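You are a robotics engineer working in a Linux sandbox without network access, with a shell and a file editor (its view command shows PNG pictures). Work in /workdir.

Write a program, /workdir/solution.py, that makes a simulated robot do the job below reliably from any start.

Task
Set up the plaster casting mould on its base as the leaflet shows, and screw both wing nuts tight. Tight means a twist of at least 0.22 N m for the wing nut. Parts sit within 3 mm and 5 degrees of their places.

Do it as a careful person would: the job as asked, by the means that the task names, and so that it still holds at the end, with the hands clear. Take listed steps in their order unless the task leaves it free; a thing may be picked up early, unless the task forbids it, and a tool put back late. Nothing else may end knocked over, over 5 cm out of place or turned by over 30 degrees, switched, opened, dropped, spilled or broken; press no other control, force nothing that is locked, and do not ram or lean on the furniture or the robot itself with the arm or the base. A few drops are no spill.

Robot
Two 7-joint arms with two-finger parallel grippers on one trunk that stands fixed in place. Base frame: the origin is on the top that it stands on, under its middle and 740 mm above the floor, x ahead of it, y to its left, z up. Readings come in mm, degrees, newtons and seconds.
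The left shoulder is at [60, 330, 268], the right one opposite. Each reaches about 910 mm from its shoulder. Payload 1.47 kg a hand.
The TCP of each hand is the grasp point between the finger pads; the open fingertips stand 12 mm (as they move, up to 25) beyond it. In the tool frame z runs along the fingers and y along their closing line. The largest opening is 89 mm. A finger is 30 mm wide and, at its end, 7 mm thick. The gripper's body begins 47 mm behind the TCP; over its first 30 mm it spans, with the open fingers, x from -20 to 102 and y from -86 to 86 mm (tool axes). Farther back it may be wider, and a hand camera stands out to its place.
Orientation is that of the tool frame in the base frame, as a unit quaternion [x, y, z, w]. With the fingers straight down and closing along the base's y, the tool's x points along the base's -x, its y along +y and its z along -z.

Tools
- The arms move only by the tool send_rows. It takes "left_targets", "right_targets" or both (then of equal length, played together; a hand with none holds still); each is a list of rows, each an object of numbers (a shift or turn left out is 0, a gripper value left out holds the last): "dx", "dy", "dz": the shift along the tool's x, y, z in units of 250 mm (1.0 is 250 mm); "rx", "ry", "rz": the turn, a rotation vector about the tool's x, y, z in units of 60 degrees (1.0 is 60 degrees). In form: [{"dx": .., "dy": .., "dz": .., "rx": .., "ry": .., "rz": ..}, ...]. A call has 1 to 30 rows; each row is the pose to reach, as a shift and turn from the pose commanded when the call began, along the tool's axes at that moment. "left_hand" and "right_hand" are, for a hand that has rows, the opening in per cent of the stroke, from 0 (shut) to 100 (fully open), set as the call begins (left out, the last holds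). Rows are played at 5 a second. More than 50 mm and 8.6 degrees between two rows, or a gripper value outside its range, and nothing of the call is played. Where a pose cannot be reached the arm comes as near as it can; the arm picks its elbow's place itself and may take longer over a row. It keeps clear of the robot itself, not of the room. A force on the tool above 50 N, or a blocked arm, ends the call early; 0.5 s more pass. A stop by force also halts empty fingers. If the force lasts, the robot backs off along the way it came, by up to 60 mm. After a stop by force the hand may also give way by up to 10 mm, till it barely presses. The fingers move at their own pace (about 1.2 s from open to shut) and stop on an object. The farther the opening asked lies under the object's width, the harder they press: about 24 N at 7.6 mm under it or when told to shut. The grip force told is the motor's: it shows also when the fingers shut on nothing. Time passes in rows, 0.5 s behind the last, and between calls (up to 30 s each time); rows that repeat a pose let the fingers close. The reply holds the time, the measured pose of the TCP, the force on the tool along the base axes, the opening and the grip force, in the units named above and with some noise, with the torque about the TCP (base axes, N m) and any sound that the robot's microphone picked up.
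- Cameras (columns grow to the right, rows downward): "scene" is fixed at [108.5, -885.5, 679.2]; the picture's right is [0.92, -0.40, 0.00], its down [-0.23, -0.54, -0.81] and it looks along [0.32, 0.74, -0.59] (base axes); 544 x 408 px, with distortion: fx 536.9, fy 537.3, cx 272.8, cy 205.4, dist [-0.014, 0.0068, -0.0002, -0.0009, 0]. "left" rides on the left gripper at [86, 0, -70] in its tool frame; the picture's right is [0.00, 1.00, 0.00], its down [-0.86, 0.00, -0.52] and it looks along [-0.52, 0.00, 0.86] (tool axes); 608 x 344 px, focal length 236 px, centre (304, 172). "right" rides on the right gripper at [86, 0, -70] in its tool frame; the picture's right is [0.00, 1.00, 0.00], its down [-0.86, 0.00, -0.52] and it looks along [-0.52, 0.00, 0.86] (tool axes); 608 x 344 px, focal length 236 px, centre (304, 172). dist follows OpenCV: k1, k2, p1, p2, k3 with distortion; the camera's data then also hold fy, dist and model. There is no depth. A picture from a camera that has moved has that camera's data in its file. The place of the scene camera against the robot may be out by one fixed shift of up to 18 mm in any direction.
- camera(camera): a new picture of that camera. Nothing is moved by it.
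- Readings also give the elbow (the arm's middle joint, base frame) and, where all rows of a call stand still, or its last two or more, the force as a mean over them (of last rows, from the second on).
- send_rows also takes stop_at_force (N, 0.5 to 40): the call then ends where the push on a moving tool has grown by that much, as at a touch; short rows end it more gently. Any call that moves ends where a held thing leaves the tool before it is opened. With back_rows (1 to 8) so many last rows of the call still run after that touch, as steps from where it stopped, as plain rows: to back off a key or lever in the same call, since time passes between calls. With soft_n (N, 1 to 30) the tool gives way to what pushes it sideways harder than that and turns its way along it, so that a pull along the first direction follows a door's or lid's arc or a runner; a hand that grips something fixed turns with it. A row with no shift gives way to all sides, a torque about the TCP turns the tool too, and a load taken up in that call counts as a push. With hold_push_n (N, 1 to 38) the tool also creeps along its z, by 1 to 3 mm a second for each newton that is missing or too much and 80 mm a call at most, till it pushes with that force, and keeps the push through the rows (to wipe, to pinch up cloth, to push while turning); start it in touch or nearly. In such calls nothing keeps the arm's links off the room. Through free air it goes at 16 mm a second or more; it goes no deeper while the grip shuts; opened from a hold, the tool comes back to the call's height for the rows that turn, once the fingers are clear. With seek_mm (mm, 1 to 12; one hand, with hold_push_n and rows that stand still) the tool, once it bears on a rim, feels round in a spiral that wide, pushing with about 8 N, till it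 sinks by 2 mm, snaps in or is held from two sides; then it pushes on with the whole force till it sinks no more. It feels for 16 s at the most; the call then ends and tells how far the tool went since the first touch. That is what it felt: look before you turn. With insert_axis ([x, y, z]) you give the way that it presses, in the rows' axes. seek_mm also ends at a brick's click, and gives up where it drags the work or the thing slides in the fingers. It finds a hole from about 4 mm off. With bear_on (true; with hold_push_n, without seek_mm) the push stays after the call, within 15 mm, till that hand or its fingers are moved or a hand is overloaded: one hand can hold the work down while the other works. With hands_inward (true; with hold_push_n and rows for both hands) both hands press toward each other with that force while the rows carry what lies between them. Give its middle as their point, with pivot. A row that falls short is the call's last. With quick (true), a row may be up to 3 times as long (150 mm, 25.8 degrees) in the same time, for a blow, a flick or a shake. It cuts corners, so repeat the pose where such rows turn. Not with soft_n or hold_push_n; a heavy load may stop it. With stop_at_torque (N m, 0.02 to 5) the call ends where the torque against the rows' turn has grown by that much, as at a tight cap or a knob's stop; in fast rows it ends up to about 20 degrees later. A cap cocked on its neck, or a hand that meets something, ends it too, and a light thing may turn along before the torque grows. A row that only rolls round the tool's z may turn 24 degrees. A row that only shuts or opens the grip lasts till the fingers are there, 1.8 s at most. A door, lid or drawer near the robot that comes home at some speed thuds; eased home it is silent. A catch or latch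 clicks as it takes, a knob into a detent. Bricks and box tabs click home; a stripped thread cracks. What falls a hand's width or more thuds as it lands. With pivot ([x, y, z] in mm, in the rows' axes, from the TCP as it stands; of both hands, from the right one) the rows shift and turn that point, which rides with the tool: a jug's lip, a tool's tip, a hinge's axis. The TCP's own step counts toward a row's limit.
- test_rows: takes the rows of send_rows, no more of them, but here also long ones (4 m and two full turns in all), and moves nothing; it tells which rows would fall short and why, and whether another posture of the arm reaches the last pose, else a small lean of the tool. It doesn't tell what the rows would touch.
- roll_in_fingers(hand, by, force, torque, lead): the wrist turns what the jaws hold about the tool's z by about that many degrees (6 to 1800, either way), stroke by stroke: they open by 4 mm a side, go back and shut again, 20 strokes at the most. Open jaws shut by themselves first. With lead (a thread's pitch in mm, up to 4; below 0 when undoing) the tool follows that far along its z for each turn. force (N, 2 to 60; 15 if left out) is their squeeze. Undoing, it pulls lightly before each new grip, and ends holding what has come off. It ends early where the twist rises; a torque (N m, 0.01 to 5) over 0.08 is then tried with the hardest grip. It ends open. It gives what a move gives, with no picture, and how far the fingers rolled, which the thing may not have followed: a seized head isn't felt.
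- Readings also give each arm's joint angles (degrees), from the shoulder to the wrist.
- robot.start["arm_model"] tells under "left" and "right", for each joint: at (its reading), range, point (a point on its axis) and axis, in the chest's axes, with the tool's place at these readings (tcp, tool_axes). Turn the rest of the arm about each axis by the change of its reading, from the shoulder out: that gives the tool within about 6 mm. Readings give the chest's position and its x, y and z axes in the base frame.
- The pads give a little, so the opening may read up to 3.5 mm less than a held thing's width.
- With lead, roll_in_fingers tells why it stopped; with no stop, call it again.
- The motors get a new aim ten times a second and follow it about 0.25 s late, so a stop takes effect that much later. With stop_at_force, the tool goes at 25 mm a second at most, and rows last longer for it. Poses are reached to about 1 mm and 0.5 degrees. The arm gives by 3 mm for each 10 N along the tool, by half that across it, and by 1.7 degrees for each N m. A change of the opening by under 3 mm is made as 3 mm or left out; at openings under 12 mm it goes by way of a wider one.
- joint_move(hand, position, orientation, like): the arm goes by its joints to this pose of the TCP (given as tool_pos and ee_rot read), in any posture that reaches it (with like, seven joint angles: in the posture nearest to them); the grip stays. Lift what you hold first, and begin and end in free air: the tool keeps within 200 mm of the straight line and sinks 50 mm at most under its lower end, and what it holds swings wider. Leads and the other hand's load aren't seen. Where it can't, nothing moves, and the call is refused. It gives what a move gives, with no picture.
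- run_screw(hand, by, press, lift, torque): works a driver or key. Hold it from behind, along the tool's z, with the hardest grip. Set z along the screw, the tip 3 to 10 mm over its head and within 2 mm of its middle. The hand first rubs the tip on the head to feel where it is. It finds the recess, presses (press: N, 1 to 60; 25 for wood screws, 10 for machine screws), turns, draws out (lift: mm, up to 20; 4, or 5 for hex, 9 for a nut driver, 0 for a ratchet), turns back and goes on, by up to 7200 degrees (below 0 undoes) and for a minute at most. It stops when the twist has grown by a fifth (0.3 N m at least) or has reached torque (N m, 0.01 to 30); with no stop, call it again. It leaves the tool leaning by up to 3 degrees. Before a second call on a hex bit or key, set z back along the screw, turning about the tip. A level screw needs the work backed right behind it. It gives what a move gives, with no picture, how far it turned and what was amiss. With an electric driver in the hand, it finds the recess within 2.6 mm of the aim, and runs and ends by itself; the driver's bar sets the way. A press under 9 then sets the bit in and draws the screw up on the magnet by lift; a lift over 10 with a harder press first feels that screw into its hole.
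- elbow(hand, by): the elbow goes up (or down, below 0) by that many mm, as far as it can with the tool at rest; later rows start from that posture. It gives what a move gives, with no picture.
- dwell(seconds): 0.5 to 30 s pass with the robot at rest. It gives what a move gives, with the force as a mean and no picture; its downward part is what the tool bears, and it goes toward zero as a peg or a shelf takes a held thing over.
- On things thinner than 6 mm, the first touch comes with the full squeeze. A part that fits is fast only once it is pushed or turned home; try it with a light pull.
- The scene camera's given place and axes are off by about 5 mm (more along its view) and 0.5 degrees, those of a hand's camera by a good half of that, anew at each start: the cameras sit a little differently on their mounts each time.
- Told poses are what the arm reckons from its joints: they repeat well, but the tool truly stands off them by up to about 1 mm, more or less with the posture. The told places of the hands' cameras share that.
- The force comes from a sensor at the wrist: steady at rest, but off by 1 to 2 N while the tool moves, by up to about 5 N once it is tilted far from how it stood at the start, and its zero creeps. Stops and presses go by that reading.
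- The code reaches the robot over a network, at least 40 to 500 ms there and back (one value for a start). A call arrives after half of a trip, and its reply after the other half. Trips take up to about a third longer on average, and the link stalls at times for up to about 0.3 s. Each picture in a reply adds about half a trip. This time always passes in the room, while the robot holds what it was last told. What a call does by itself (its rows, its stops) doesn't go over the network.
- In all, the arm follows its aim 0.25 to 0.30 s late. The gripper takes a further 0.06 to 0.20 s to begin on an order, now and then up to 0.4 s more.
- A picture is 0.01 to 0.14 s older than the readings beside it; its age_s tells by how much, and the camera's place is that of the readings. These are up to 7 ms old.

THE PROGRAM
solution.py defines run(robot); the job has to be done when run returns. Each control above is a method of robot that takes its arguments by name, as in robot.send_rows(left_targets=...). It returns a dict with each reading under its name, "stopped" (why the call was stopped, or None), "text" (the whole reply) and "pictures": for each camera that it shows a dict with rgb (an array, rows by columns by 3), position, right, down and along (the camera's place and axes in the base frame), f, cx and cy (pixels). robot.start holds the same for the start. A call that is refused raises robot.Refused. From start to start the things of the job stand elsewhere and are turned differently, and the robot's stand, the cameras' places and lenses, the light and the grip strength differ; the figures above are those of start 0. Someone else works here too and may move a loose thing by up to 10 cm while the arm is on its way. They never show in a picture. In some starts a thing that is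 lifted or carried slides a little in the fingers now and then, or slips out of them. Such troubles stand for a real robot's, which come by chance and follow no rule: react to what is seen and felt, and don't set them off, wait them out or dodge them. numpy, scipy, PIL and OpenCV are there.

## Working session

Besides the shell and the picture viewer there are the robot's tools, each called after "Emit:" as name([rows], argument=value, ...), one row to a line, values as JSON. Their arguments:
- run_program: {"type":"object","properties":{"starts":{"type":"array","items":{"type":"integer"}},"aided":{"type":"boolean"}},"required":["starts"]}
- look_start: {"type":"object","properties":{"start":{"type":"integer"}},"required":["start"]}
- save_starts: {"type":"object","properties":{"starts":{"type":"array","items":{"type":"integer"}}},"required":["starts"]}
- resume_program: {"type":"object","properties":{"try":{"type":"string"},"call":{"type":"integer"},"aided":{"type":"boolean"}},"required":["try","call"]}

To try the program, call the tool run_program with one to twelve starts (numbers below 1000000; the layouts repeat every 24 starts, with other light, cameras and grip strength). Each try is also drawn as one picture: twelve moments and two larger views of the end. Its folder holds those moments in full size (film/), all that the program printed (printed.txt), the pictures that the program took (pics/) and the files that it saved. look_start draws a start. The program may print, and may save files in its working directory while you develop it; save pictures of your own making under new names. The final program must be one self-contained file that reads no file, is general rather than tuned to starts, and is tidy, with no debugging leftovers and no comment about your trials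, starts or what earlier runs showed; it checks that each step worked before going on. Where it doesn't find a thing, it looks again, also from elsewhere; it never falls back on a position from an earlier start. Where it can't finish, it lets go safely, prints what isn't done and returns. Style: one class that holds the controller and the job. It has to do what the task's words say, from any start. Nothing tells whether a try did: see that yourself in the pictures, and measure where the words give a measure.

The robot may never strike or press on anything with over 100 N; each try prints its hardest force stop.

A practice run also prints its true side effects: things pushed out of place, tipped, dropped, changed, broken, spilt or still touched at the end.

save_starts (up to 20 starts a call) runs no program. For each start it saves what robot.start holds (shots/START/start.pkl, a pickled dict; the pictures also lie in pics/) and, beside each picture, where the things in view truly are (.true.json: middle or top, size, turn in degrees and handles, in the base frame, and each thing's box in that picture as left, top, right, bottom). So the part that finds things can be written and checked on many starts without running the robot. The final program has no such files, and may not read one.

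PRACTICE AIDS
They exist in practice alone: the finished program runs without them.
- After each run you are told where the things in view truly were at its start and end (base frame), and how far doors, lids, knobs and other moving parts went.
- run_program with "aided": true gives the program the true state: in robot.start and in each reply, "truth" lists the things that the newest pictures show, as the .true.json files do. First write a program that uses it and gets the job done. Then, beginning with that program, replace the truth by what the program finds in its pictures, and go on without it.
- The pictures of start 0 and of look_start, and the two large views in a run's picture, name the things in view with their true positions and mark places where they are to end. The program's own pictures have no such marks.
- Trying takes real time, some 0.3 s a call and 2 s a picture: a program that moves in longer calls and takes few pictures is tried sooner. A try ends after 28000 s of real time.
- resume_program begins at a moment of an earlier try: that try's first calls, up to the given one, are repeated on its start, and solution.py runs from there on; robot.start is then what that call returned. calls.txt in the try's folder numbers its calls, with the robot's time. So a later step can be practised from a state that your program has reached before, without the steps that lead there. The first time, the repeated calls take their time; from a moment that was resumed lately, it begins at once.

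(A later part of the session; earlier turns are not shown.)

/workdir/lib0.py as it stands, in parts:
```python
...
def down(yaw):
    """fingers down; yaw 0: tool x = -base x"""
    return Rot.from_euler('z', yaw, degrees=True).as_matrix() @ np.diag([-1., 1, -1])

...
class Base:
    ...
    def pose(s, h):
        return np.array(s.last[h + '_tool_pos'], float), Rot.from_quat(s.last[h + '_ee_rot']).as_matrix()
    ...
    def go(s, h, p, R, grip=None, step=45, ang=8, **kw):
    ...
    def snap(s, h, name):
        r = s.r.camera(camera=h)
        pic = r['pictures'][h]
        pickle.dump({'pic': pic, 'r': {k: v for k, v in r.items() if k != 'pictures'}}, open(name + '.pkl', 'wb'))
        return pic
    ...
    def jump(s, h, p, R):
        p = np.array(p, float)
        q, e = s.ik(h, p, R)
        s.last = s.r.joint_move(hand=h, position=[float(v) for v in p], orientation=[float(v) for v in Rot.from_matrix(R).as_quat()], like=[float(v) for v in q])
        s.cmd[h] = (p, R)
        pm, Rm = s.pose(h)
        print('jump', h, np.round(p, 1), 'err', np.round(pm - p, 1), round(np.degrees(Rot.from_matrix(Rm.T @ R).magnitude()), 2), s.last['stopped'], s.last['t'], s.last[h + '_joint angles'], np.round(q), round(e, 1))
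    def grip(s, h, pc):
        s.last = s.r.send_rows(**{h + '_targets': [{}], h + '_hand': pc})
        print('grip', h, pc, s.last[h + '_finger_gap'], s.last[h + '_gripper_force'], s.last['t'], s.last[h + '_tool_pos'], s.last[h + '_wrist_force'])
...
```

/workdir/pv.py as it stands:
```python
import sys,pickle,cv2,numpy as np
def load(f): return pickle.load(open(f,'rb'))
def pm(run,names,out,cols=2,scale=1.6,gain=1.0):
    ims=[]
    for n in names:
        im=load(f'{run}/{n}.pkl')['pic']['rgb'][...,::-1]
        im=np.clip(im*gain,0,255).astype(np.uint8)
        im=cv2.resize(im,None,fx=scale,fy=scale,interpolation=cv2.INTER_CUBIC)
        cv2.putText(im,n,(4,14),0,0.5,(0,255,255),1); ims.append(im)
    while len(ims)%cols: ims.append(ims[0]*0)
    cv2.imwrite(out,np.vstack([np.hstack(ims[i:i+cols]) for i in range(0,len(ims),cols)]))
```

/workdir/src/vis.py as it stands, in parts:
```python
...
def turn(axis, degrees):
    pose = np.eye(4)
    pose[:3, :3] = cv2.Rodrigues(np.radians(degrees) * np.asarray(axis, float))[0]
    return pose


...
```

Emit:
resume_program(try="runs/008_start12", call=132, aided=true)

```text
start 12: the program crashed; ended at 212 s after 26 calls; force stops 0; side effects: cast nut0 is still touched; picture: runs/010_start12/film.png
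truly, at the start (base frame, mm): mould base middle [238.0, -119.0, 44.0], turned -95.0 degrees; pink bead mould middle [278.0, 67.0, 10.0], turned -2.0 degrees; blue dentil mould middle [225.0, 188.0, 10.0], turned 167.0 degrees; long board middle [417.0, -115.0, 31.0], turned -90.0 degrees; long board middle [457.0, -115.0, 31.0], turned -90.0 degrees; long board middle [497.0, -115.0, 31.0], turned -90.0 degrees; end board middle [280.0, -304.0, 28.0], turned 0.0 degrees; clamp block middle [379.0, -397.0, 27.0], turned 124.0 degrees; end board middle [280.0, -346.0, 28.0], turned 0.0 degrees; clamp block middle [452.0, -249.0, 27.0], turned 163.0 degrees; wing nut middle [484.0, 117.0, 8.0], turned 160.0 degrees; wing nut middle [419.0, 33.0, 8.0], turned 124.0 degrees; mould leaflet middle [624.0, -115.0, 133.0], turned -90.0 degrees
truly, at the end (base frame, mm): mould base middle [238.0, -119.0, 44.0], turned -95.0 degrees; pink bead mould middle [209.0, -117.0, 28.0], turned -95.0 degrees; blue dentil mould middle [268.0, -122.0, 28.0], turned 85.0 degrees; long board middle [180.0, -114.0, 38.0], turned -95.0 degrees; long board middle [238.0, -119.0, 38.0], turned -95.0 degrees; long board middle [296.0, -124.0, 38.0], turned -95.0 degrees; end board middle [280.0, -304.0, 28.0], turned 0.0 degrees; clamp block middle [246.0, -22.0, 45.0], turned -95.0 degrees; end board middle [232.0, -189.0, 40.0], turned -5.0 degrees; clamp block middle [230.0, -215.0, 45.0], turned 85.0 degrees; wing nut middle [483.0, 117.0, 132.0], turned 159.0 degrees; wing nut middle [412.0, 34.0, 10.0], turned 60.0 degrees; dimmer knob middle [320.0, 290.0, 7.0], turned -90.0 degrees; mould leaflet middle [624.0, -115.0, 133.0], turned -90.0 degrees; dimmer knob middle [260.0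, 290.0, 7.0], turned -90.0 degrees
, 25.0] {}
grip left 58.42696629213483 51.6 0.1 199.2 [406.1, 38.0, 25.5] [-1.9, 0.2, 0.4]
   T mould base [238.0, -119.0, 44.0] -95.0 0 [0.0, 88.0] {}
   T clamp block [246.0, -22.0, 45.0] -95.0 0 [18.0, 72.0] {}
   T clamp block [230.0, -215.0, 45.0] 85.0 0 [18.0, 72.0] {}
   T wing nut [484.0, 117.0, 8.0] 160.0 90 [0.0, 16.0] {}
   T wing nut [412.0, 34.0, 10.0] 60.0 0 [0.0, 20.0] {}
go left [406.3  37.9 109.1] err [-0.3  0.2  2.6] 0.24 None 200.6 [39.9, -1.7, 3.5, 152.8, -158.1, 32.2, 167.9] []
   T mould base [238.0, -119.0, 44.0] -95.0 0 [0.0, 88.0] {}
   T clamp block [246.0, -22.0, 45.0] -95.0 0 [18.0, 72.0] {}
   T clamp block [230.0, -215.0, 45.0] 85.0 0 [18.0, 72.0] {}
   T wing nut [484.0, 117.0, 8.0] 160.0 90 [0.0, 16.0] {}
   T wing nut [412.0, 34.0, 10.0] 60.0 0 [0.0, 20.0] {}
jump left [485.7 121.7 200. ] err [0.5 0.1 0.5] 0.12 None 204.5 [28.3, 2.5, -2.3, 118.8, 0.0, 58.7, 96.2] [ 26.   2.   0. 119.   0.  59.  96.] 0.0
grip left 58.42696629213483 51.6 0.0 205.3 [486.0, 121.8, 200.4] [0.0, 0.1, -0.1]
go left [485.7 121.7  50. ] err [ 0.5 -0.3  0.5] 0.12 None 206.7 [27.9, 17.3, -1.7, 127.4, 0.6, 35.3, 95.8] []
go left [485.7 121.7  26.3] err [ 0.3  0.  -0.3] 0.23 None 208.2 [27.8, 20.6, -1.7, 127.8, 0.8, 31.6, 95.6] []
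grip left 0 36.0 28.1 210.3 [485.9, 121.7, 26.0] [0.2, 0.1, 0.8]
go left [485.7 121.7 150. ] err [-0.7  0.3 -0.1] 0.17 None 211.6 [28.0, 6.1, -1.9, 123.3, 0.1, 50.6, 96.2] []
grip left 0 36.0 27.4 212.3 [485.4, 121.8, 150.3] [0.2, 0.1, 0.1]
[[ 0.53 -0.5   0.68]
 [-0.31 -0.87 -0.39]
 [ 0.79  0.   -0.62]]
Traceback (most recent call last):
  File "solution.py", line 106, in run
    b.jump(h,q+[0,0,150],R)
    ~~~~~~^^^^^^^^^^^^^^^^^
  File "solution.py", line 73, in jump
    s.last = s.r.joint_move(hand=h, position=[float(v) for v in p], orientation=[float(v) for v in Rot.from_matrix(R).as_quat()], like=[float(v) for v in q])
             ~~~~~~~~~~~~~~^^^^^^^^^^^^^^^^^^^^^^^^^^^^^^^^^^^^^^^^^^^^^^^^^^^^^^^^^^^^^^^^^^^^^^^^^^^^^^^^^^^^^^^^^^^^^^^^^^^^^^^^^^^^^^^^^^^^^^^^^^^^^^^^^^
Refused: it found no way there; nothing moved
```

```bash
cd /workdir; sed -n 9,36p runs/010_start12/printed.txt | cut -c1-250; python -c "
from pv import *
pm('runs/010_start12',['n_grip60','n_down60'],'v/a.png',2,1.3)"
```

```text
[[ 0.43 -0.5   0.75]
 [-0.25 -0.87 -0.43]
 [ 0.87  0.   -0.5 ]]
jump left [420.  30. 150.] err [-0.1 -0.1  0.1] 0.31 None 195.0 [40.6, -5.6, 1.0, 148.9, -154.4, 24.7, 162.5] [  42.   -6.    0.  149. -156.   25.  163.] 0.0
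go left [406.3  37.9  44.1] err [-0.4  0.1 -0.2] 0.29 None 196.2 [41.8, 12.4, 3.1, 152.4, -161.6, 45.5, 173.5] []
go left [406.3  37.9  23.1] err [-0.2  0.1  2.4] 0.29 stopped in row 1 (left hand): the force on the tool changed by as much as was asked; the commanded pose now lies on the row's line, as far along as the tool got 197.8 [41.6, 16.5, 3.5, 151.6, -162
   T mould base [238.0, -119.0, 44.0] -95.0 0 [0.0, 88.0] {}
   T clamp block [246.0, -22.0, 45.0] -95.0 0 [18.0, 72.0] {}
   T clamp block [230.0, -215.0, 45.0] 85.0 0 [18.0, 72.0] {}
   T wing nut [484.0, 117.0, 8.0] 160.0 90 [0.0, 16.0] {}
   T wing nut [418.0, 31.0, 13.0] 60.0 31 [0.0, 25.0] {}
grip left 58.42696629213483 51.6 0.1 199.2 [406.1, 38.0, 25.5] [-1.9, 0.2, 0.4]
   T mould base [238.0, -119.0, 44.0] -95.0 0 [0.0, 88.0] {}
   T clamp block [246.0, -22.0, 45.0] -95.0 0 [18.0, 72.0] {}
   T clamp block [230.0, -215.0, 45.0] 85.0 0 [18.0, 72.0] {}
   T wing nut [484.0, 117.0, 8.0] 160.0 90 [0.0, 16.0] {}
   T wing nut [412.0, 34.0, 10.0] 60.0 0 [0.0, 20.0] {}
go left [406.3  37.9 109.1] err [-0.3  0.2  2.6] 0.24 None 200.6 [39.9, -1.7, 3.5, 152.8, -158.1, 32.2, 167.9] []
   T mould base [238.0, -119.0, 44.0] -95.0 0 [0.0, 88.0] {}
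   T clamp block [246.0, -22.0, 45.0] -95.0 0 [18.0, 72.0] {}
   T clamp block [230.0, -215.0, 45.0] 85.0 0 [18.0, 72.0] {}
   T wing nut [484.0, 117.0, 8.0] 160.0 90 [0.0, 16.0] {}
   T wing nut [412.0, 34.0, 10.0] 60.0 0 [0.0, 20.0] {}
jump left [485.7 121.7 200. ] err [0.5 0.1 0.5] 0.12 None 204.5 [28.3, 2.5, -2.3, 118.8, 0.0, 58.7, 96.2] [ 26.   2.   0. 119.   0.  59.  96.] 0.0
grip left 58.42696629213483 51.6 0.0 205.3 [486.0, 121.8, 200.4] [0.0, 0.1, -0.1]
go left [485.7 121.7  50. ] err [ 0.5 -0.3  0.5] 0.12 None 206.7 [27.9, 17.3, -1.7, 127.4, 0.6, 35.3, 95.8] []
go left [485.7 121.7  26.3] err [ 0.3  0.  -0.3] 0.23 None 208.2 [27.8, 20.6, -1.7, 127.8, 0.8, 31.6, 95.6] []
grip left 0 36.0 28.1 210.3 [485.9, 121.7, 26.0] [0.2, 0.1, 0.8]
```

View /workdir/v/a.png

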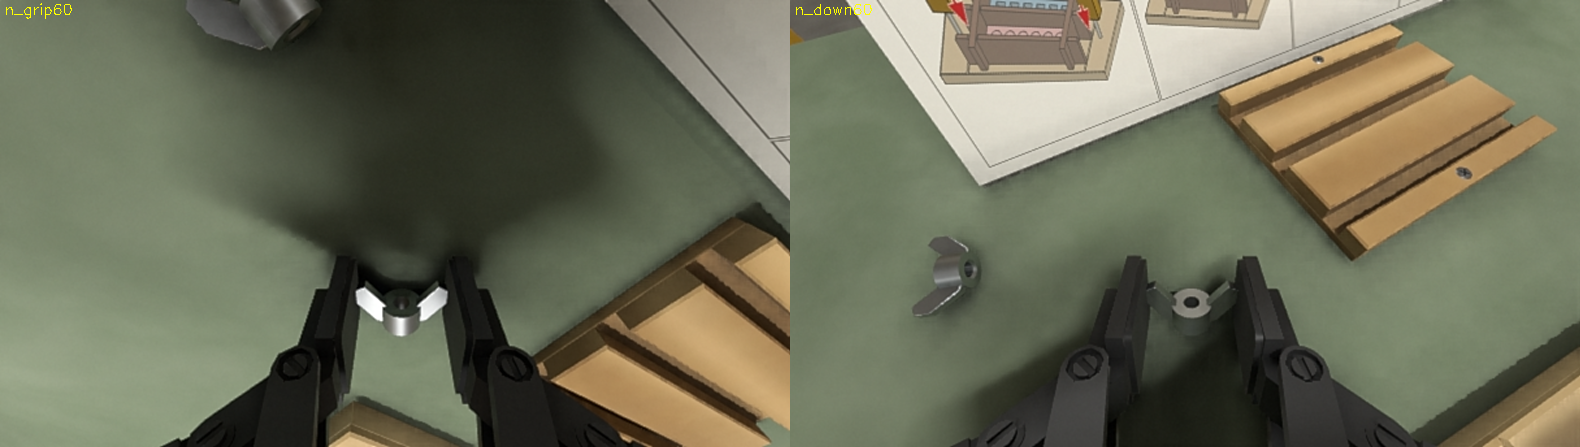

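```bash
cd /workdir; tail -16 runs/010_start12/calls.txt; cat > ex3.py <<'EOF'

def tip(g): return 12+np.sqrt(55**2-(g/2-9)**2)-42
def truth(robot,cam='scene',names=('wing nut','mould base','clamp block')):
    r=robot.camera(camera=cam)
    for t in r['truth']:
        if t['name'] in names: print('   T',t['name'],t['centre'],t['yaw'],t['tilt'],t['foot_top_z'],{k:v for k,v in t.items() if k not in('name','centre','yaw','tilt','foot_top_z','box','size')})
    return r['truth']
def dirv(a): return np.array([np.cos(np.radians(a)),np.sin(np.radians(a)),0])
def show(b,h,tag=''):
    r=b.last; p,R=b.pose(h)
    print(tag,'t',r['t'],p,'yaw %.1f'%np.degrees(np.arctan2(-R[1,0],-R[0,0])),'F',r[h+'_wrist_force'],'T',r[h+'_wrist_torque'],'gap',r[h+'_finger_gap'],r[h+'_gripper_force'],r['stopped'],[l for l in r['text'].split('\n') if not l.startswith(('left_','right_','chest','t:'))])
def run(robot):
    b = Base(robot); h='left'
    p=np.array([412,34,0.]); Y=60
    b.jump(h,p+[0,0,200],down(Y)); b.grip(h,32/0.89)
    b.go(h,p+[0,0,60],down(Y)); b.snap(h,'st_hover'); b.go(h,p+[0,0,2+tip(16)],down(Y),stop_at_force=8); b.grip(h,0); b.snap(h,'st_grip')
    b.go(h,p+[0,0,200],down(Y)); b.grip(h,0)
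    S=np.array([238,-119,0])-113*dirv(-95); Y=270
    b.jump(h,S+[0,0,200],down(Y)); z=88+2+tip(16)
    b.go(h,S+[0,0,z+8],down(Y)); b.snap(h,'st_above'); truth(robot,h)
    b.go(h,S+[0,0,z+3],down(Y)); show(b,h)
    for k in range(10):
        b.last=robot.send_rows(left_targets=[{'dz':0.5/250}]*2); show(b,h,'z0=%.1f'%z)
        if b.last['left_wrist_force'][2]>3: break
    truth(robot,h)
    for k in range(9):
        b.last=robot.send_rows(left_targets=[{'rz':10/60},{'rz':20/60},{'rz':20/60},{'rz':20/60}]); show(b,h)
    truth(robot,h); b.snap(h,'st_on')
    b.last=robot.send_rows(left_targets=[{'dz':-2.5/250}]*3); show(b,h,'pull')
    truth(robot,h)
EOF
cat lib0.py ex3.py > solution.py
```

```text
142 196.2 s send_rows
143 197.8 s send_rows
144 197.9 s camera
145 198.0 s camera
146 199.2 s send_rows
147 199.3 s camera
148 200.6 s send_rows
149 200.6 s camera
150 204.5 s joint_move
151 205.3 s send_rows
152 206.7 s send_rows
153 208.2 s send_rows
154 210.3 s send_rows
155 210.3 s camera
156 211.6 s send_rows
157 212.3 s send_rows
```

Emit:
resume_program(try="runs/010_start12", call=148, aided=true)

```text
start 12: the program ran to its end; ended at 246 s after 38 calls; force stops 0; side effects: cast nut1 is still touched; picture: runs/011_start12/film.png
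truly, at the start (base frame, mm): mould base middle [238.0, -119.0, 44.0], turned -95.0 degrees; pink bead mould middle [278.0, 67.0, 10.0], turned -2.0 degrees; blue dentil mould middle [225.0, 188.0, 10.0], turned 167.0 degrees; long board middle [417.0, -115.0, 31.0], turned -90.0 degrees; long board middle [457.0, -115.0, 31.0], turned -90.0 degrees; long board middle [497.0, -115.0, 31.0], turned -90.0 degrees; end board middle [280.0, -304.0, 28.0], turned 0.0 degrees; clamp block middle [379.0, -397.0, 27.0], turned 124.0 degrees; end board middle [280.0, -346.0, 28.0], turned 0.0 degrees; clamp block middle [452.0, -249.0, 27.0], turned 163.0 degrees; wing nut middle [484.0, 117.0, 8.0], turned 160.0 degrees; wing nut middle [419.0, 33.0, 8.0], turned 124.0 degrees; mould leaflet middle [624.0, -115.0, 133.0], turned -90.0 degrees
truly, at the end (base frame, mm): mould base middle [238.0, -119.0, 44.0], turned -95.0 degrees; pink bead mould middle [209.0, -117.0, 28.0], turned -95.0 degrees; blue dentil mould middle [268.0, -121.0, 28.0], turned 85.0 degrees; long board middle [180.0, -114.0, 38.0], turned -95.0 degrees; long board middle [238.0, -119.0, 38.0], turned -95.0 degrees; long board middle [296.0, -124.0, 38.0], turned -95.0 degrees; end board middle [280.0, -304.0, 28.0], turned 0.0 degrees; clamp block middle [246.0, -22.0, 45.0], turned -95.0 degrees; end board middle [232.0, -189.0, 40.0], turned -5.0 degrees; clamp block middle [230.0, -215.0, 45.0], turned 85.0 degrees; wing nut middle [484.0, 117.0, 8.0], turned 160.0 degrees; wing nut middle [248.0, -6.0, 98.0], turned 90.0 degrees; dimmer knob middle [260.0, 290.0, 7.0], turned -90.0 degrees; dimmer knob middle [320.0, 290.0, 7.0], turned -90.0 degrees; dimmer knob middle [260.0, 344.0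, 7.0], turned -90.0 degrees; mould leaflet middle [624.0, -115.0, 133.0], turned -90.0 degrees
ock [246.0, -22.0, 45.0] -95.0 0 [18.0, 72.0] {}
   T clamp block [230.0, -215.0, 45.0] 85.0 0 [18.0, 72.0] {}
   T wing nut [484.0, 117.0, 8.0] 160.0 90 [0.0, 16.0] {}
   T wing nut [248.0, -7.0, 96.0] -90.0 0 [86.0, 106.0] {}
 t 233.6 [247.8  -6.5 113.5] yaw -110.0 F [0.4, -0.3, 0.5] T [-0.01, 0.01, 0.01] gap 16.0 27.6 None ["left joints allow a turn about the tool's z of: [310.0, -40.0]"]
 t 235.0 [247.9  -6.6 113.5] yaw -129.8 F [0.4, -0.3, 0.4] T [-0.01, 0.01, 0.01] gap 16.0 27.9 None ["left joints allow a turn about the tool's z of: [290.0, -60.0]"]
 t 236.4 [248.2  -6.5 113.6] yaw -150.0 F [0.1, -0.1, 0.3] T [-0.01, 0.01, 0.01] gap 16.0 27.7 None ["left joints allow a turn about the tool's z of: [270.0, -80.0]"]
 t 237.8 [248.3  -6.7 113.6] yaw -170.1 F [0.2, 0.0, 0.1] T [-0.02, 0.0, 0.01] gap 16.0 28.6 None ["left joints allow a turn about the tool's z of: [250.0, -100.0]"]
 t 239.1 [248.   -6.7 113.6] yaw 170.2 F [0.6, -0.7, 1.6] T [-0.01, 0.0, 0.01] gap 16.0 27.7 None ["left joints allow a turn about the tool's z of: [230.0, -120.0]"]
 t 240.5 [248.1  -6.7 113.6] yaw 150.2 F [0.1, -0.4, 0.4] T [-0.01, 0.0, 0.01] gap 16.0 28.1 None ["left joints allow a turn about the tool's z of: [210.0, -140.0]"]
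 t 241.9 [247.8  -7.2 112.7] yaw 129.9 F [0.4, -1.3, 0.3] T [-0.02, 0.02, 0.01] gap 16.0 27.4 None ["left joints allow a turn about the tool's z of: [190.0, -160.0]"]
 t 243.3 [247.9  -7.  113.2] yaw 110.0 F [-0.8, -2.7, 0.0] T [-0.03, 0.03, 0.01] gap 16.0 28.1 None ["left joints allow a turn about the tool's z of: [170.0, -180.0]"]
 t 244.7 [247.7  -7.  113.2] yaw 89.8 F [1.6, -2.3, -0.3] T [-0.07, -0.01, 0.0] gap 16.0 27.9 None ["left joints allow a turn about the tool's z of: [150.0, -200.0]"]
   T mould base [238.0, -119.0, 44.0] -95.0 0 [0.0, 88.0] {}
   T clamp block [246.0, -22.0, 45.0] -95.0 0 [18.0, 72.0] {}
   T clamp block [230.0, -215.0, 45.0] 85.0 0 [18.0, 72.0] {}
   T wing nut [484.0, 117.0, 8.0] 160.0 90 [0.0, 16.0] {}
   T wing nut [248.0, -6.0, 96.0] 90.0 0 [86.0, 106.0] {}
pull t 246.0 [247.5  -5.9 115.2] yaw 89.8 F [0.1, -0.1, 0.1] T [0.02, 0.01, 0.01] gap 16.0 28.3 None ["left joints allow a turn about the tool's z of: [150.0, -200.0]"]
   T mould base [238.0, -119.0, 44.0] -95.0 0 [0.0, 88.0] {}
   T clamp block [246.0, -22.0, 45.0] -95.0 0 [18.0, 72.0] {}
   T clamp block [230.0, -215.0, 45.0] 85.0 0 [18.0, 72.0] {}
   T wing nut [484.0, 117.0, 8.0] 160.0 90 [0.0, 16.0] {}
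   T wing nut [248.0, -6.0, 98.0] 90.0 0 [88.0, 108.0] {}
```

```bash
cd /workdir; grep -v "T clamp\|T mould\|484.0" runs/011_start12/printed.txt | cut -c1-150 | head -32; cat runs/011_start12/calls.txt | tail -30 | head -20;  python -c "
from pv import *
pm('runs/011_start12',['st_hover','st_grip','st_above','st_on'],'v/a.png',2,1.3)"
```

```text
jump left [412.  34. 200.] err [ 0.   0.4 -0.5] 0.28 None 206.2 [35.8, -0.1, 4.2, 121.9, 0.1, 58.3, -80.2] [ 40.  -0.   0. 122.   0.  58. -80.] 0.0
grip left 35.95505617977528 31.6 0.0 207.8 [412.0, 34.4, 199.7] [0.1, 0.0, 0.2]
go left [412.  34.  60.] err [0.7 0.  0.3] 0.15 None 209.2 [38.8, 13.9, 1.2, 130.3, -0.4, 35.8, -79.9] []
go left [412.  34.  27.] err [-0.3  0.3  0.1] 0.16 None 211.2 [38.6, 18.5, 1.4, 130.9, -0.8, 30.7, -79.5] []
grip left 0 16.0 27.9 212.6 [411.6, 34.3, 27.1] [0.2, -0.1, 0.3]
go left [412.  34. 200.] err [-0.1  0.1 -0.3] 0.15 None 214.2 [37.1, -0.1, 2.9, 121.8, 0.1, 58.3, -80.1] []
grip left 0 16.0 27.6 215.2 [411.9, 33.9, 199.5] [0.2, -0.2, -0.1]
jump left [247.8  -6.4 200. ] err [ 0.3 -0.1  0. ] 0.2 None 220.4 [56.1, -14.2, 4.5, 136.5, 1.3, 57.8, 149.6] [ 61. -14.   0. 137.   0.  58. 151.] 0.0
go left [247.8  -6.4 123. ] err [-0.  -0.6  0.2] 0.23 None 221.4 [55.2, -6.7, 5.7, 143.1, 0.9, 43.7, 150.0] []
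   T wing nut [248.0, -7.0, 106.0] -90.0 0 [96.0, 116.0] {}
go left [247.8  -6.4 118. ] err [-0.3  0.5  0.1] 0.2 None 222.4 [55.1, -6.2, 5.7, 143.6, 0.9, 42.7, 150.0] []
 t 222.4 [247.5  -5.9 118.1] yaw -90.2 F [0.3, -0.1, 0.0] T [0.02, 0.04, 0.01] gap 16.0 28.3 None ["left joints allow a turn about the tool's z of: [3
z0=115.0 t 223.3 [247.4  -6.3 117.1] yaw -90.2 F [0.3, 0.2, 0.1] T [-0.02, 0.03, 0.01] gap 16.0 28.2 None ["left joints allow a turn about the tool's 
z0=115.0 t 224.3 [247.4  -6.3 117.2] yaw -90.2 F [0.2, 0.1, 0.1] T [-0.01, 0.02, 0.01] gap 16.0 28.1 None ["left joints allow a turn about the tool's 
z0=115.0 t 225.3 [247.6  -6.1 116.1] yaw -90.2 F [0.2, 0.0, 0.0] T [0.01, 0.03, 0.01] gap 16.0 27.7 None ["left joints allow a turn about the tool's z
z0=115.0 t 226.3 [247.6  -6.2 116.2] yaw -90.2 F [0.2, 0.0, 0.0] T [0.01, 0.03, 0.01] gap 16.0 27.8 None ["left joints allow a turn about the tool's z
z0=115.0 t 227.3 [247.6  -6.2 116.2] yaw -90.2 F [0.2, 0.0, 0.1] T [0.01, 0.02, 0.01] gap 16.0 27.6 None ["left joints allow a turn about the tool's z
z0=115.0 t 228.2 [247.5  -6.1 115. ] yaw -90.2 F [0.2, -0.2, -0.2] T [0.04, 0.02, 0.01] gap 16.0 27.7 None ["left joints allow a turn about the tool's
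z0=115.0 t 229.2 [247.5  -6.2 115. ] yaw -90.2 F [0.3, -0.1, -0.1] T [0.01, 0.04, 0.01] gap 16.0 27.6 None ["left joints allow a turn about the tool's
z0=115.0 t 230.2 [247.5  -6.2 114. ] yaw -90.2 F [0.1, -0.2, 0.2] T [0.01, 0.0, 0.01] gap 16.0 28.0 None ["left joints allow a turn about the tool's z
z0=115.0 t 231.2 [247.5  -6.2 114. ] yaw -90.2 F [0.1, -0.2, 0.2] T [0.01, 0.02, 0.0] gap 16.0 27.7 None ["left joints allow a turn about the tool's z
z0=115.0 t 232.2 [247.7  -6.6 113.5] yaw -90.2 F [0.5, -1.0, 1.1] T [-0.04, -0.02, 0.01] gap 16.0 27.8 None ["left joints allow a turn about the tool'
   T wing nut [248.0, -7.0, 96.0] -90.0 0 [86.0, 106.0] {}
 t 233.6 [247.8  -6.5 113.5] yaw -110.0 F [0.4, -0.3, 0.5] T [-0.01, 0.01, 0.01] gap 16.0 27.6 None ["left joints allow a turn about the tool's z of: 
 t 235.0 [247.9  -6.6 113.5] yaw -129.8 F [0.4, -0.3, 0.4] T [-0.01, 0.01, 0.01] gap 16.0 27.9 None ["left joints allow a turn about the tool's z of: 
 t 236.4 [248.2  -6.5 113.6] yaw -150.0 F [0.1, -0.1, 0.3] T [-0.01, 0.01, 0.01] gap 16.0 27.7 None ["left joints allow a turn about the tool's z of: 
 t 237.8 [248.3  -6.7 113.6] yaw -170.1 F [0.2, 0.0, 0.1] T [-0.02, 0.0, 0.01] gap 16.0 28.6 None ["left joints allow a turn about the tool's z of: [2
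 t 239.1 [248.   -6.7 113.6] yaw 170.2 F [0.6, -0.7, 1.6] T [-0.01, 0.0, 0.01] gap 16.0 27.7 None ["left joints allow a turn about the tool's z of: [2
 t 240.5 [248.1  -6.7 113.6] yaw 150.2 F [0.1, -0.4, 0.4] T [-0.01, 0.0, 0.01] gap 16.0 28.1 None ["left joints allow a turn about the tool's z of: [2
 t 241.9 [247.8  -7.2 112.7] yaw 129.9 F [0.4, -1.3, 0.3] T [-0.02, 0.02, 0.01] gap 16.0 27.4 None ["left joints allow a turn about the tool's z of: [
 t 243.3 [247.9  -7.  113.2] yaw 110.0 F [-0.8, -2.7, 0.0] T [-0.03, 0.03, 0.01] gap 16.0 28.1 None ["left joints allow a turn about the tool's z of: 
 t 244.7 [247.7  -7.  113.2] yaw 89.8 F [1.6, -2.3, -0.3] T [-0.07, -0.01, 0.0] gap 16.0 27.9 None ["left joints allow a turn about the tool's z of: [
157 215.2 s send_rows
158 220.4 s joint_move
159 221.4 s send_rows
160 221.5 s camera
161 221.6 s camera
162 222.4 s send_rows
163 223.3 s send_rows
164 224.3 s send_rows
165 225.3 s send_rows
166 226.3 s send_rows
167 227.3 s send_rows
168 228.2 s send_rows
169 229.2 s send_rows
170 230.2 s send_rows
171 231.2 s send_rows
172 232.2 s send_rows
173 232.2 s camera
174 233.6 s send_rows
175 235.0 s send_rows
176 236.4 s send_rows
```

View /workdir/v/a.png

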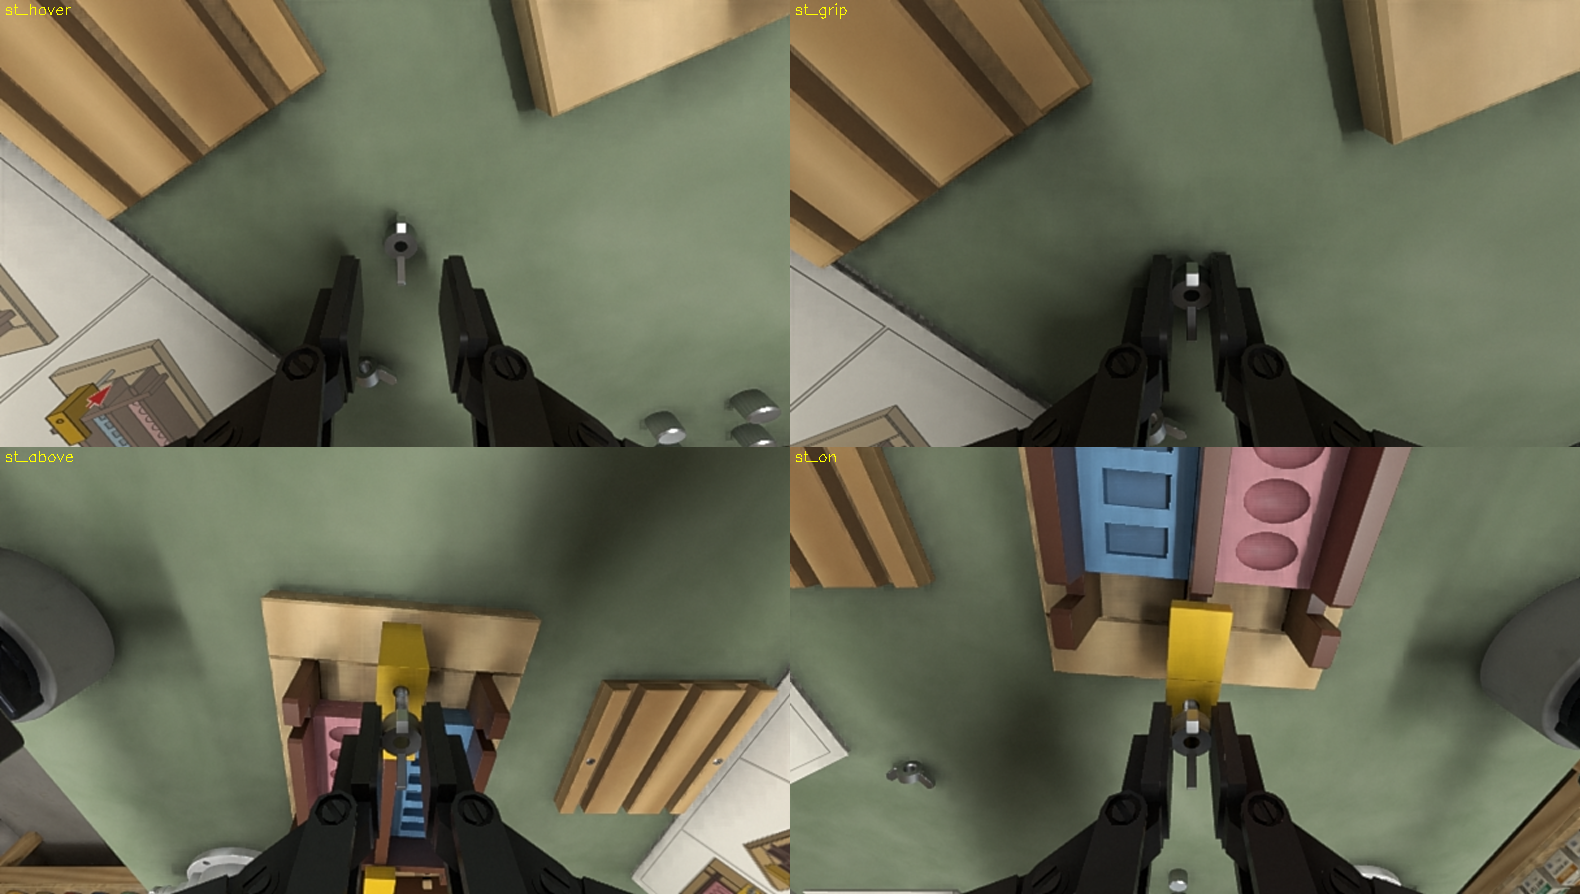

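```bash
cd /workdir; python - <<'EOF'
s=open('ex3.py').read()
s=s[:s.index('def run(robot)')]
s=s.replace("'chest','t:'))","'chest','t:','left joints','right joints'))").replace("names=('wing nut','mould base','clamp block')","names=('wing nut',)")
open('exh.py','w').write(s)
EOF
cat > ex4.py <<'EOF'
def run(robot):
    b = Base(robot); h='left'
    b.last=robot.send_rows(left_targets=[{'dz':k/250} for k in range(1,9)],stop_at_force=3); show(b,h)
    truth(robot,h)
    for k in range(6):
        b.last=robot.send_rows(left_targets=[{'rz':j*10/60} for j in range(1,6)],hold_push_n=4); show(b,h)
    truth(robot,h)
    b.last=robot.send_rows(left_targets=[{'dz':-k/250} for k in range(1,6)],stop_at_force=5); show(b,h,'pull')
    truth(robot,h)
    b.last=robot.dwell(seconds=0.5); show(b,h)
EOF
cat lib0.py exh.py ex4.py > solution.py
```

```text
(no output)
```

Emit:
resume_program(try="runs/011_start12", call=172, aided=true)

```text
start 12: the program ran to its end; ended at 247 s after 12 calls; force stops 0; side effects: cast nut1 is still touched; picture: runs/012_start12/film.png
truly, at the start (base frame, mm): mould base middle [238.0, -119.0, 44.0], turned -95.0 degrees; pink bead mould middle [278.0, 67.0, 10.0], turned -2.0 degrees; blue dentil mould middle [225.0, 188.0, 10.0], turned 167.0 degrees; long board middle [417.0, -115.0, 31.0], turned -90.0 degrees; long board middle [457.0, -115.0, 31.0], turned -90.0 degrees; long board middle [497.0, -115.0, 31.0], turned -90.0 degrees; end board middle [280.0, -304.0, 28.0], turned 0.0 degrees; clamp block middle [379.0, -397.0, 27.0], turned 124.0 degrees; end board middle [280.0, -346.0, 28.0], turned 0.0 degrees; clamp block middle [452.0, -249.0, 27.0], turned 163.0 degrees; wing nut middle [484.0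, 117.0, 8.0], turned 160.0 degrees; wing nut middle [419.0, 33.0, 8.0], turned 124.0 degrees; mould leaflet middle [624.0, -115.0, 133.0], turned -90.0 degrees
truly, at the end (base frame, mm): mould base middle [238.0, -118.0, 44.0], turned -95.0 degrees; pink bead mould middle [209.0, -116.0, 28.0], turned -95.0 degrees; blue dentil mould middle [267.0, -120.0, 28.0], turned 85.0 degrees; long board middle [180.0, -113.0, 38.0], turned -95.0 degrees; long board middle [238.0, -117.0, 38.0], turned -95.0 degrees; long board middle [296.0, -122.0, 38.0], turned -95.0 degrees; end board middle [280.0, -304.0, 28.0], turned 0.0 degrees; clamp block middle [246.0, -21.0, 45.0], turned -95.0 degrees; end board middle [232.0, -188.0, 40.0], turned -5.0 degrees; clamp block middle [230.0, -214.0, 45.0], turned 85.0 degrees; wing nut middle [484.0, 117.0, 8.0], turned 160.0 degrees; wing nut middle [247.0, -6.0, 88.0], turned -29.0 degrees; dimmer knob middle [260.0, 290.0, 7.0], turned -90.0 degrees; dimmer knob middle [320.0, 290.0, 7.0], turned -90.0 degrees; mould leaflet middle [624.0, -115.0, 133.0], turned -90.0 degrees
 t 234.5 [247.6  -6.2 104.9] yaw -90.3 F [-0.8, 0.5, 0.0] T [-0.01, 0.0, 0.01] gap 16.0 27.9 stopped in row 8 (left hand): the force on the tool changed by as much as was asked; the commanded pose now lies on the row's line, as far along as the tool got ["stopped in row 8 (left hand): the force on the tool changed by as much as was asked; the commanded pose now lies on the row's line, as far along as the tool got"]
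   T wing nut [248.0, -7.0, 88.0] -90.0 0 [78.0, 98.0] {}
 t 236.2 [248.1  -6.4 104.8] yaw -140.1 F [-1.7, 2.6, 4.8] T [0.04, 0.04, 0.04] gap 16.0 28.1 None []
 t 237.8 [248.4  -7.  104.8] yaw 169.9 F [0.4, 0.9, 4.2] T [0.05, 0.07, 0.04] gap 16.0 28.1 None []
 t 239.4 [248.1  -7.3 104.7] yaw 120.1 F [0.4, 0.0, 4.4] T [0.07, 0.02, 0.04] gap 16.0 28.0 None []
 t 240.9 [247.5  -7.4 104.4] yaw 69.6 F [-1.8, -1.1, 3.1] T [-0.09, 0.02, 0.03] gap 16.0 28.0 None []
 t 242.5 [247.2  -7.1 104.2] yaw 19.9 F [-1.8, -1.3, 3.3] T [0.02, 0.08, 0.04] gap 16.0 28.5 None []
 t 244.1 [247.5  -6.4 103.9] yaw -30.1 F [-0.7, 0.0, 3.4] T [0.07, 0.02, 0.03] gap 16.0 28.4 None []
   T wing nut [484.0, 117.0, 8.0] 160.0 90 [0.0, 16.0] {}
   T wing nut [248.0, -7.0, 88.0] -29.0 0 [78.0, 98.0] {}
pull t 245.8 [246.9  -5.8 104.2] yaw -29.9 F [-1.1, 1.1, 1.0] T [0.09, 0.07, -0.01] gap 16.0 28.4 stopped in row 5 (left hand): the force on the tool changed by as much as was asked; the commanded pose now lies on the row's line, as far along as the tool got ["stopped in row 5 (left hand): the force on the tool changed by as much as was asked; the commanded pose now lies on the row's line, as far along as the tool got"]
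   T wing nut [484.0, 117.0, 8.0] 160.0 90 [0.0, 16.0] {}
   T wing nut [247.0, -6.0, 88.0] -29.0 0 [78.0, 98.0] {}
 t 247.0 [246.9  -5.8 104.2] yaw -29.9 F [-2.1, 2.1, 1.2] T [0.07, 0.05, -0.01] gap 16.0 28.4 None []
```

```bash
cd /workdir; tail -5 runs/012_start12/calls.txt
cat > ex4.py <<'EOF'
def run(robot):
    b = Base(robot); h='left'
    S=np.array([247.7,-6.0,0]); z=104.0; Y=-30+0.
    b.grip(h,46/0.89); b.go(h,S+[0,0,z],down(Y))
    def roll(a,n,dz=0,wait=0,**kw):
        b.last=robot.send_rows(left_targets=[{}]*wait+[{'rz':j*a/n/60,'dz':dz*j/n/250} for j in range(1,n+1)],**kw)
    for k in range(14):
        roll(-180,8,wait=2,left_hand=46/0.89); 
        b.last=robot.send_rows(left_targets=[{}],left_hand=0); show(b,h,'grip')
        roll(180,8,0.5,stop_at_torque=0.1); show(b,h,'turn')
        if b.last['stopped']: break
    truth(robot,h,('wing nut','mould base','clamp block'))
    for k in range(14):
        b.last=robot.send_rows(left_targets=[{'rz':3/60}]*3); show(b,h,'fine')
        if k%3==2: truth(robot,h,('wing nut','mould base','clamp block'))
        if b.last['left_wrist_torque'][2]>0.5: break
    truth(robot,h,('wing nut','mould base','clamp block'))
    b.grip(h,46/0.89); b.last=robot.send_rows(left_targets=[{'dz':-0.2}])
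EOF
cat lib0.py exh.py ex4.py > solution.py
```

```text
180 244.1 s send_rows
181 244.2 s camera
182 245.8 s send_rows
183 245.9 s camera
184 247.0 s dwell
```

Emit:
resume_program(try="runs/012_start12", call=184, aided=true)

```text
start 12: the program ran to its end; ended at 349 s after 57 calls; force stops 0; side effects: none; picture: runs/013_start12/film.png
truly, at the start (base frame, mm): mould base middle [238.0, -119.0, 44.0], turned -95.0 degrees; pink bead mould middle [278.0, 67.0, 10.0], turned -2.0 degrees; blue dentil mould middle [225.0, 188.0, 10.0], turned 167.0 degrees; long board middle [417.0, -115.0, 31.0], turned -90.0 degrees; long board middle [457.0, -115.0, 31.0], turned -90.0 degrees; long board middle [497.0, -115.0, 31.0], turned -90.0 degrees; end board middle [280.0, -304.0, 28.0], turned 0.0 degrees; clamp block middle [379.0, -397.0, 27.0], turned 124.0 degrees; end board middle [280.0, -346.0, 28.0], turned 0.0 degrees; clamp block middle [452.0, -249.0, 27.0], turned 163.0 degrees; wing nut middle [484.0, 117.0, 8.0], turned 160.0 degrees; wing nut middle [419.0, 33.0, 8.0], turned 124.0 degrees; mould leaflet middle [624.0, -115.0, 133.0], turned -90.0 degrees
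truly, at the end (base frame, mm): mould base middle [237.0, -118.0, 44.0], turned -96.0 degrees; pink bead mould middle [208.0, -115.0, 28.0], turned -96.0 degrees; blue dentil mould middle [267.0, -121.0, 28.0], turned 84.0 degrees; long board middle [179.0, -111.0, 38.0], turned -96.0 degrees; long board middle [237.0, -118.0, 38.0], turned -96.0 degrees; long board middle [295.0, -124.0, 38.0], turned -96.0 degrees; end board middle [280.0, -304.0, 28.0], turned 0.0 degrees; clamp block middle [248.0, -21.0, 45.0], turned -96.0 degrees; end board middle [229.0, -188.0, 40.0], turned -6.0 degrees; clamp block middle [228.0, -214.0, 45.0], turned 84.0 degrees; wing nut middle [484.0, 117.0, 8.0], turned 160.0 degrees; wing nut middle [250.0, -6.0, 82.0], turned -139.0 degrees; dimmer knob middle [260.0, 290.0, 7.0], turned -90.0 degrees; dimmer knob middle [320.0, 290.0, 7.0], turned -90.0 degrees; dimmer knob middle [260.0, 344.0, 7.0], turned -90.0 degrees; dimmer knob middle [320.0, 344.0, 7.0], turned -90.0 degrees
}
   T wing nut [249.0, -6.0, 82.0] -108.0 0 [72.0, 92.0] {}
fine t 334.8 [248.8  -6.6  98.7] yaw 49.5 F [-0.2, -0.4, -0.1] T [0.03, -0.01, 0.1] gap 15.2 27.1 None []
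fine t 336.0 [248.8  -6.6  98.7] yaw 46.5 F [-0.6, 2.0, 1.8] T [0.01, -0.05, 0.19] gap 15.2 27.7 None []
fine t 337.2 [248.9  -6.6  98.7] yaw 43.8 F [-0.2, 0.1, 0.3] T [0.01, 0.02, 0.13] gap 15.2 28.1 None []
   T mould base [239.0, -118.0, 44.0] -95.0 0 [0.0, 88.0] {}
   T clamp block [248.0, -21.0, 45.0] -95.0 0 [18.0, 72.0] {}
   T clamp block [231.0, -214.0, 45.0] 85.0 0 [18.0, 72.0] {}
   T wing nut [484.0, 117.0, 8.0] 160.0 90 [0.0, 16.0] {}
   T wing nut [249.0, -6.0, 82.0] -116.0 0 [72.0, 92.0] {}
fine t 338.4 [248.8  -6.5  98.7] yaw 40.9 F [1.0, -0.5, -0.4] T [0.0, 0.15, 0.4] gap 15.2 27.7 None []
fine t 339.6 [248.9  -6.5  98.7] yaw 37.8 F [0.6, -0.2, -0.5] T [-0.12, 0.22, 0.38] gap 15.2 28.0 None []
fine t 340.8 [248.9  -6.5  98.7] yaw 34.8 F [0.4, 0.1, 0.0] T [0.09, -0.07, 0.41] gap 15.6 27.9 None []
   T mould base [239.0, -118.0, 44.0] -95.0 0 [0.0, 88.0] {}
   T clamp block [248.0, -21.0, 45.0] -95.0 0 [18.0, 72.0] {}
   T clamp block [230.0, -214.0, 45.0] 85.0 0 [18.0, 72.0] {}
   T wing nut [484.0, 117.0, 8.0] 160.0 90 [0.0, 16.0] {}
   T wing nut [249.0, -6.0, 82.0] -124.0 0 [72.0, 92.0] {}
fine t 342.1 [249.   -6.5  98.7] yaw 31.9 F [-0.4, -0.3, 0.6] T [0.05, 0.11, 0.34] gap 15.6 28.3 None []
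fine t 343.2 [249.1  -6.5  98.7] yaw 29.1 F [-0.1, 0.0, 0.6] T [-0.05, 0.21, 0.36] gap 15.6 27.7 None []
fine t 344.4 [249.4  -6.3  98.7] yaw 26.1 F [0.7, 0.1, -0.3] T [0.18, -0.18, 0.5] gap 15.6 27.9 None []
   T mould base [239.0, -118.0, 44.0] -95.0 0 [0.0, 88.0] {}
   T clamp block [248.0, -21.0, 45.0] -96.0 0 [18.0, 72.0] {}
   T clamp block [230.0, -214.0, 45.0] 84.0 0 [18.0, 72.0] {}
   T wing nut [484.0, 117.0, 8.0] 160.0 90 [0.0, 16.0] {}
   T wing nut [250.0, -6.0, 82.0] -133.0 0 [72.0, 92.0] {}
fine t 345.7 [249.1  -6.6  98.7] yaw 23.1 F [1.7, 1.1, -0.2] T [0.16, -0.14, 0.5] gap 15.6 27.8 None []
fine t 346.9 [249.3  -6.7  98.7] yaw 20.1 F [0.8, 0.0, -0.2] T [0.22, -0.24, 0.65] gap 15.6 27.3 None []
   T mould base [237.0, -118.0, 44.0] -96.0 0 [0.0, 88.0] {}
   T clamp block [248.0, -21.0, 45.0] -96.0 0 [18.0, 72.0] {}
   T clamp block [228.0, -214.0, 45.0] 84.0 0 [18.0, 72.0] {}
   T wing nut [484.0, 117.0, 8.0] 160.0 90 [0.0, 16.0] {}
   T wing nut [250.0, -6.0, 82.0] -138.0 0 [72.0, 92.0] {}
grip left 51.68539325842696 45.6 0.1 348.4 [249.0, -6.8, 98.6] [0.1, 0.2, -0.3]
```

```bash
cd /workdir; grep -v "484.0" runs/013_start12/printed.txt | cut -c1-170 | head -48; tail -28 runs/013_start12/calls.txt | head -12
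```

```text
grip left 51.68539325842696 46.0 0.1 248.4 [247.7, -6.6, 104.0] [-0.1, -0.2, 0.0]
go left [247.7  -6.  104. ] err [ 1.4 -0.5 -0.1] 0.34 None 249.2 [62.1, -4.4, -1.4, 144.6, -0.1, 39.4, -149.1] []
grip t 253.5 [248.7  -6.8 103.7] yaw 150.0 F [-0.2, -0.7, -0.2] T [-0.01, 0.03, 0.0] gap 16.0 27.6 None []
turn t 256.2 [248.3  -4.9 103.2] yaw -30.5 F [-2.5, 4.4, 3.4] T [0.09, 0.15, 0.05] gap 16.0 27.9 None []
grip t 261.5 [249.4  -6.2 103.6] yaw 150.0 F [1.8, 2.2, 0.4] T [0.04, -0.01, 0.01] gap 16.0 28.1 None []
turn t 264.5 [248.9  -5.8 103.1] yaw -29.8 F [1.4, 3.5, 1.5] T [-0.01, 0.06, 0.04] gap 16.0 28.3 None []
grip t 269.6 [249.2  -6.7 102.8] yaw 149.9 F [1.4, 2.1, 0.1] T [0.05, 0.03, 0.02] gap 16.0 27.4 None []
turn t 271.9 [248.6  -6.1 102.2] yaw -30.4 F [-1.4, 2.6, 0.9] T [0.03, 0.0, -0.01] gap 16.0 27.7 None []
grip t 276.5 [249.2  -6.6 102.4] yaw 149.9 F [1.6, 2.4, 0.0] T [0.01, 0.03, 0.01] gap 16.0 27.7 None []
turn t 279.4 [248.7  -6.2 102.1] yaw -30.4 F [-1.7, 1.2, 0.0] T [0.11, -0.02, 0.03] gap 16.0 28.4 None []
grip t 284.2 [248.6  -6.6 102.1] yaw 149.9 F [0.4, 0.6, 0.1] T [-0.01, 0.02, 0.01] gap 16.0 27.8 None []
turn t 286.6 [248.9  -6.6 101.6] yaw -30.0 F [-0.1, 0.4, 0.1] T [-0.05, 0.03, 0.01] gap 16.0 28.0 None []
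grip t 291.3 [249.1  -7.  101.3] yaw 149.9 F [0.1, 0.4, 0.3] T [-0.04, 0.01, 0.01] gap 16.0 27.6 None []
turn t 294.0 [248.2  -6.3 100.6] yaw -30.3 F [-1.9, 2.3, 1.1] T [-0.05, 0.04, 0.04] gap 16.0 28.3 None []
grip t 298.5 [249.2  -6.9 100.8] yaw 150.1 F [0.5, 0.2, -0.1] T [-0.03, 0.05, 0.01] gap 16.0 28.0 None []
turn t 300.7 [248.6  -6.4 100.2] yaw -30.1 F [-1.6, 3.0, 1.3] T [-0.01, 0.03, 0.03] gap 16.0 28.3 None []
grip t 305.5 [248.7  -6.8 100.5] yaw 150.1 F [0.6, 1.0, 0.0] T [-0.04, 0.04, 0.01] gap 16.0 28.3 None []
turn t 308.0 [248.8  -6.6  99.9] yaw -30.2 F [0.3, 0.0, -0.2] T [-0.03, 0.01, -0.01] gap 16.0 27.9 None []
grip t 312.7 [248.5  -6.8  99.7] yaw 150.1 F [0.5, 0.9, -0.1] T [-0.01, 0.05, 0.03] gap 16.0 27.3 None []
turn t 315.7 [248.7  -6.6  99.1] yaw -30.0 F [0.4, -0.1, 0.0] T [0.02, 0.05, 0.0] gap 16.0 28.2 None []
grip t 320.4 [248.8  -7.   99.7] yaw 149.9 F [0.1, 0.3, -0.2] T [-0.06, 0.03, 0.02] gap 16.0 27.9 None []
turn t 323.5 [248.2  -6.5  99.1] yaw -30.4 F [-2.1, 2.3, 1.1] T [0.02, 0.02, 0.04] gap 16.0 28.4 None []
grip t 328.2 [248.9  -6.6  99. ] yaw 149.9 F [0.2, -0.3, -0.1] T [-0.02, 0.03, 0.0] gap 16.0 27.5 None []
turn t 329.9 [248.7  -6.6  98.8] yaw 60.9 F [0.0, 0.1, -0.3] T [-0.08, 0.01, -0.11] gap 15.2 27.7 stopped in row 6 (left hand): the torque grew by the amount asked; the c
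   T mould base [239.0, -118.0, 44.0] -95.0 0 [0.0, 88.0] {}
   T clamp block [248.0, -21.0, 45.0] -95.0 0 [18.0, 72.0] {}
   T clamp block [231.0, -214.0, 45.0] 85.0 0 [18.0, 72.0] {}
   T wing nut [249.0, -6.0, 82.0] -99.0 0 [72.0, 92.0] {}
fine t 331.2 [248.7  -6.6  98.8] yaw 58.3 F [-0.1, 1.1, 0.4] T [-0.1, 0.05, 0.18] gap 15.2 27.4 None []
fine t 332.4 [248.7  -6.6  98.8] yaw 55.4 F [0.4, -0.4, -0.3] T [-0.03, 0.08, 0.12] gap 15.2 27.4 None []
fine t 333.5 [248.8  -6.6  98.7] yaw 52.3 F [0.6, -1.2, -0.2] T [-0.12, 0.1, 0.15] gap 14.8 28.3 None []
   T mould base [239.0, -118.0, 44.0] -95.0 0 [0.0, 88.0] {}
   T clamp block [248.0, -21.0, 45.0] -95.0 0 [18.0, 72.0] {}
   T clamp block [231.0, -214.0, 45.0] 85.0 0 [18.0, 72.0] {}
   T wing nut [249.0, -6.0, 82.0] -108.0 0 [72.0, 92.0] {}
fine t 334.8 [248.8  -6.6  98.7] yaw 49.5 F [-0.2, -0.4, -0.1] T [0.03, -0.01, 0.1] gap 15.2 27.1 None []
fine t 336.0 [248.8  -6.6  98.7] yaw 46.5 F [-0.6, 2.0, 1.8] T [0.01, -0.05, 0.19] gap 15.2 27.7 None []
fine t 337.2 [248.9  -6.6  98.7] yaw 43.8 F [-0.2, 0.1, 0.3] T [0.01, 0.02, 0.13] gap 15.2 28.1 None []
   T mould base [239.0, -118.0, 44.0] -95.0 0 [0.0, 88.0] {}
   T clamp block [248.0, -21.0, 45.0] -95.0 0 [18.0, 72.0] {}
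   T clamp block [231.0, -214.0, 45.0] 85.0 0 [18.0, 72.0] {}
   T wing nut [249.0, -6.0, 82.0] -116.0 0 [72.0, 92.0] {}
fine t 338.4 [248.8  -6.5  98.7] yaw 40.9 F [1.0, -0.5, -0.4] T [0.0, 0.15, 0.4] gap 15.2 27.7 None []
fine t 339.6 [248.9  -6.5  98.7] yaw 37.8 F [0.6, -0.2, -0.5] T [-0.12, 0.22, 0.38] gap 15.2 28.0 None []
fine t 340.8 [248.9  -6.5  98.7] yaw 34.8 F [0.4, 0.1, 0.0] T [0.09, -0.07, 0.41] gap 15.6 27.9 None []
   T mould base [239.0, -118.0, 44.0] -95.0 0 [0.0, 88.0] {}
   T clamp block [248.0, -21.0, 45.0] -95.0 0 [18.0, 72.0] {}
   T clamp block [230.0, -214.0, 45.0] 85.0 0 [18.0, 72.0] {}
214 318.8 s send_rows
215 320.4 s send_rows
216 323.5 s send_rows
217 326.7 s send_rows
218 328.2 s send_rows
219 329.9 s send_rows
220 329.9 s camera
221 331.2 s send_rows
222 332.4 s send_rows
223 333.5 s send_rows
224 333.6 s camera
225 334.8 s send_rows
```

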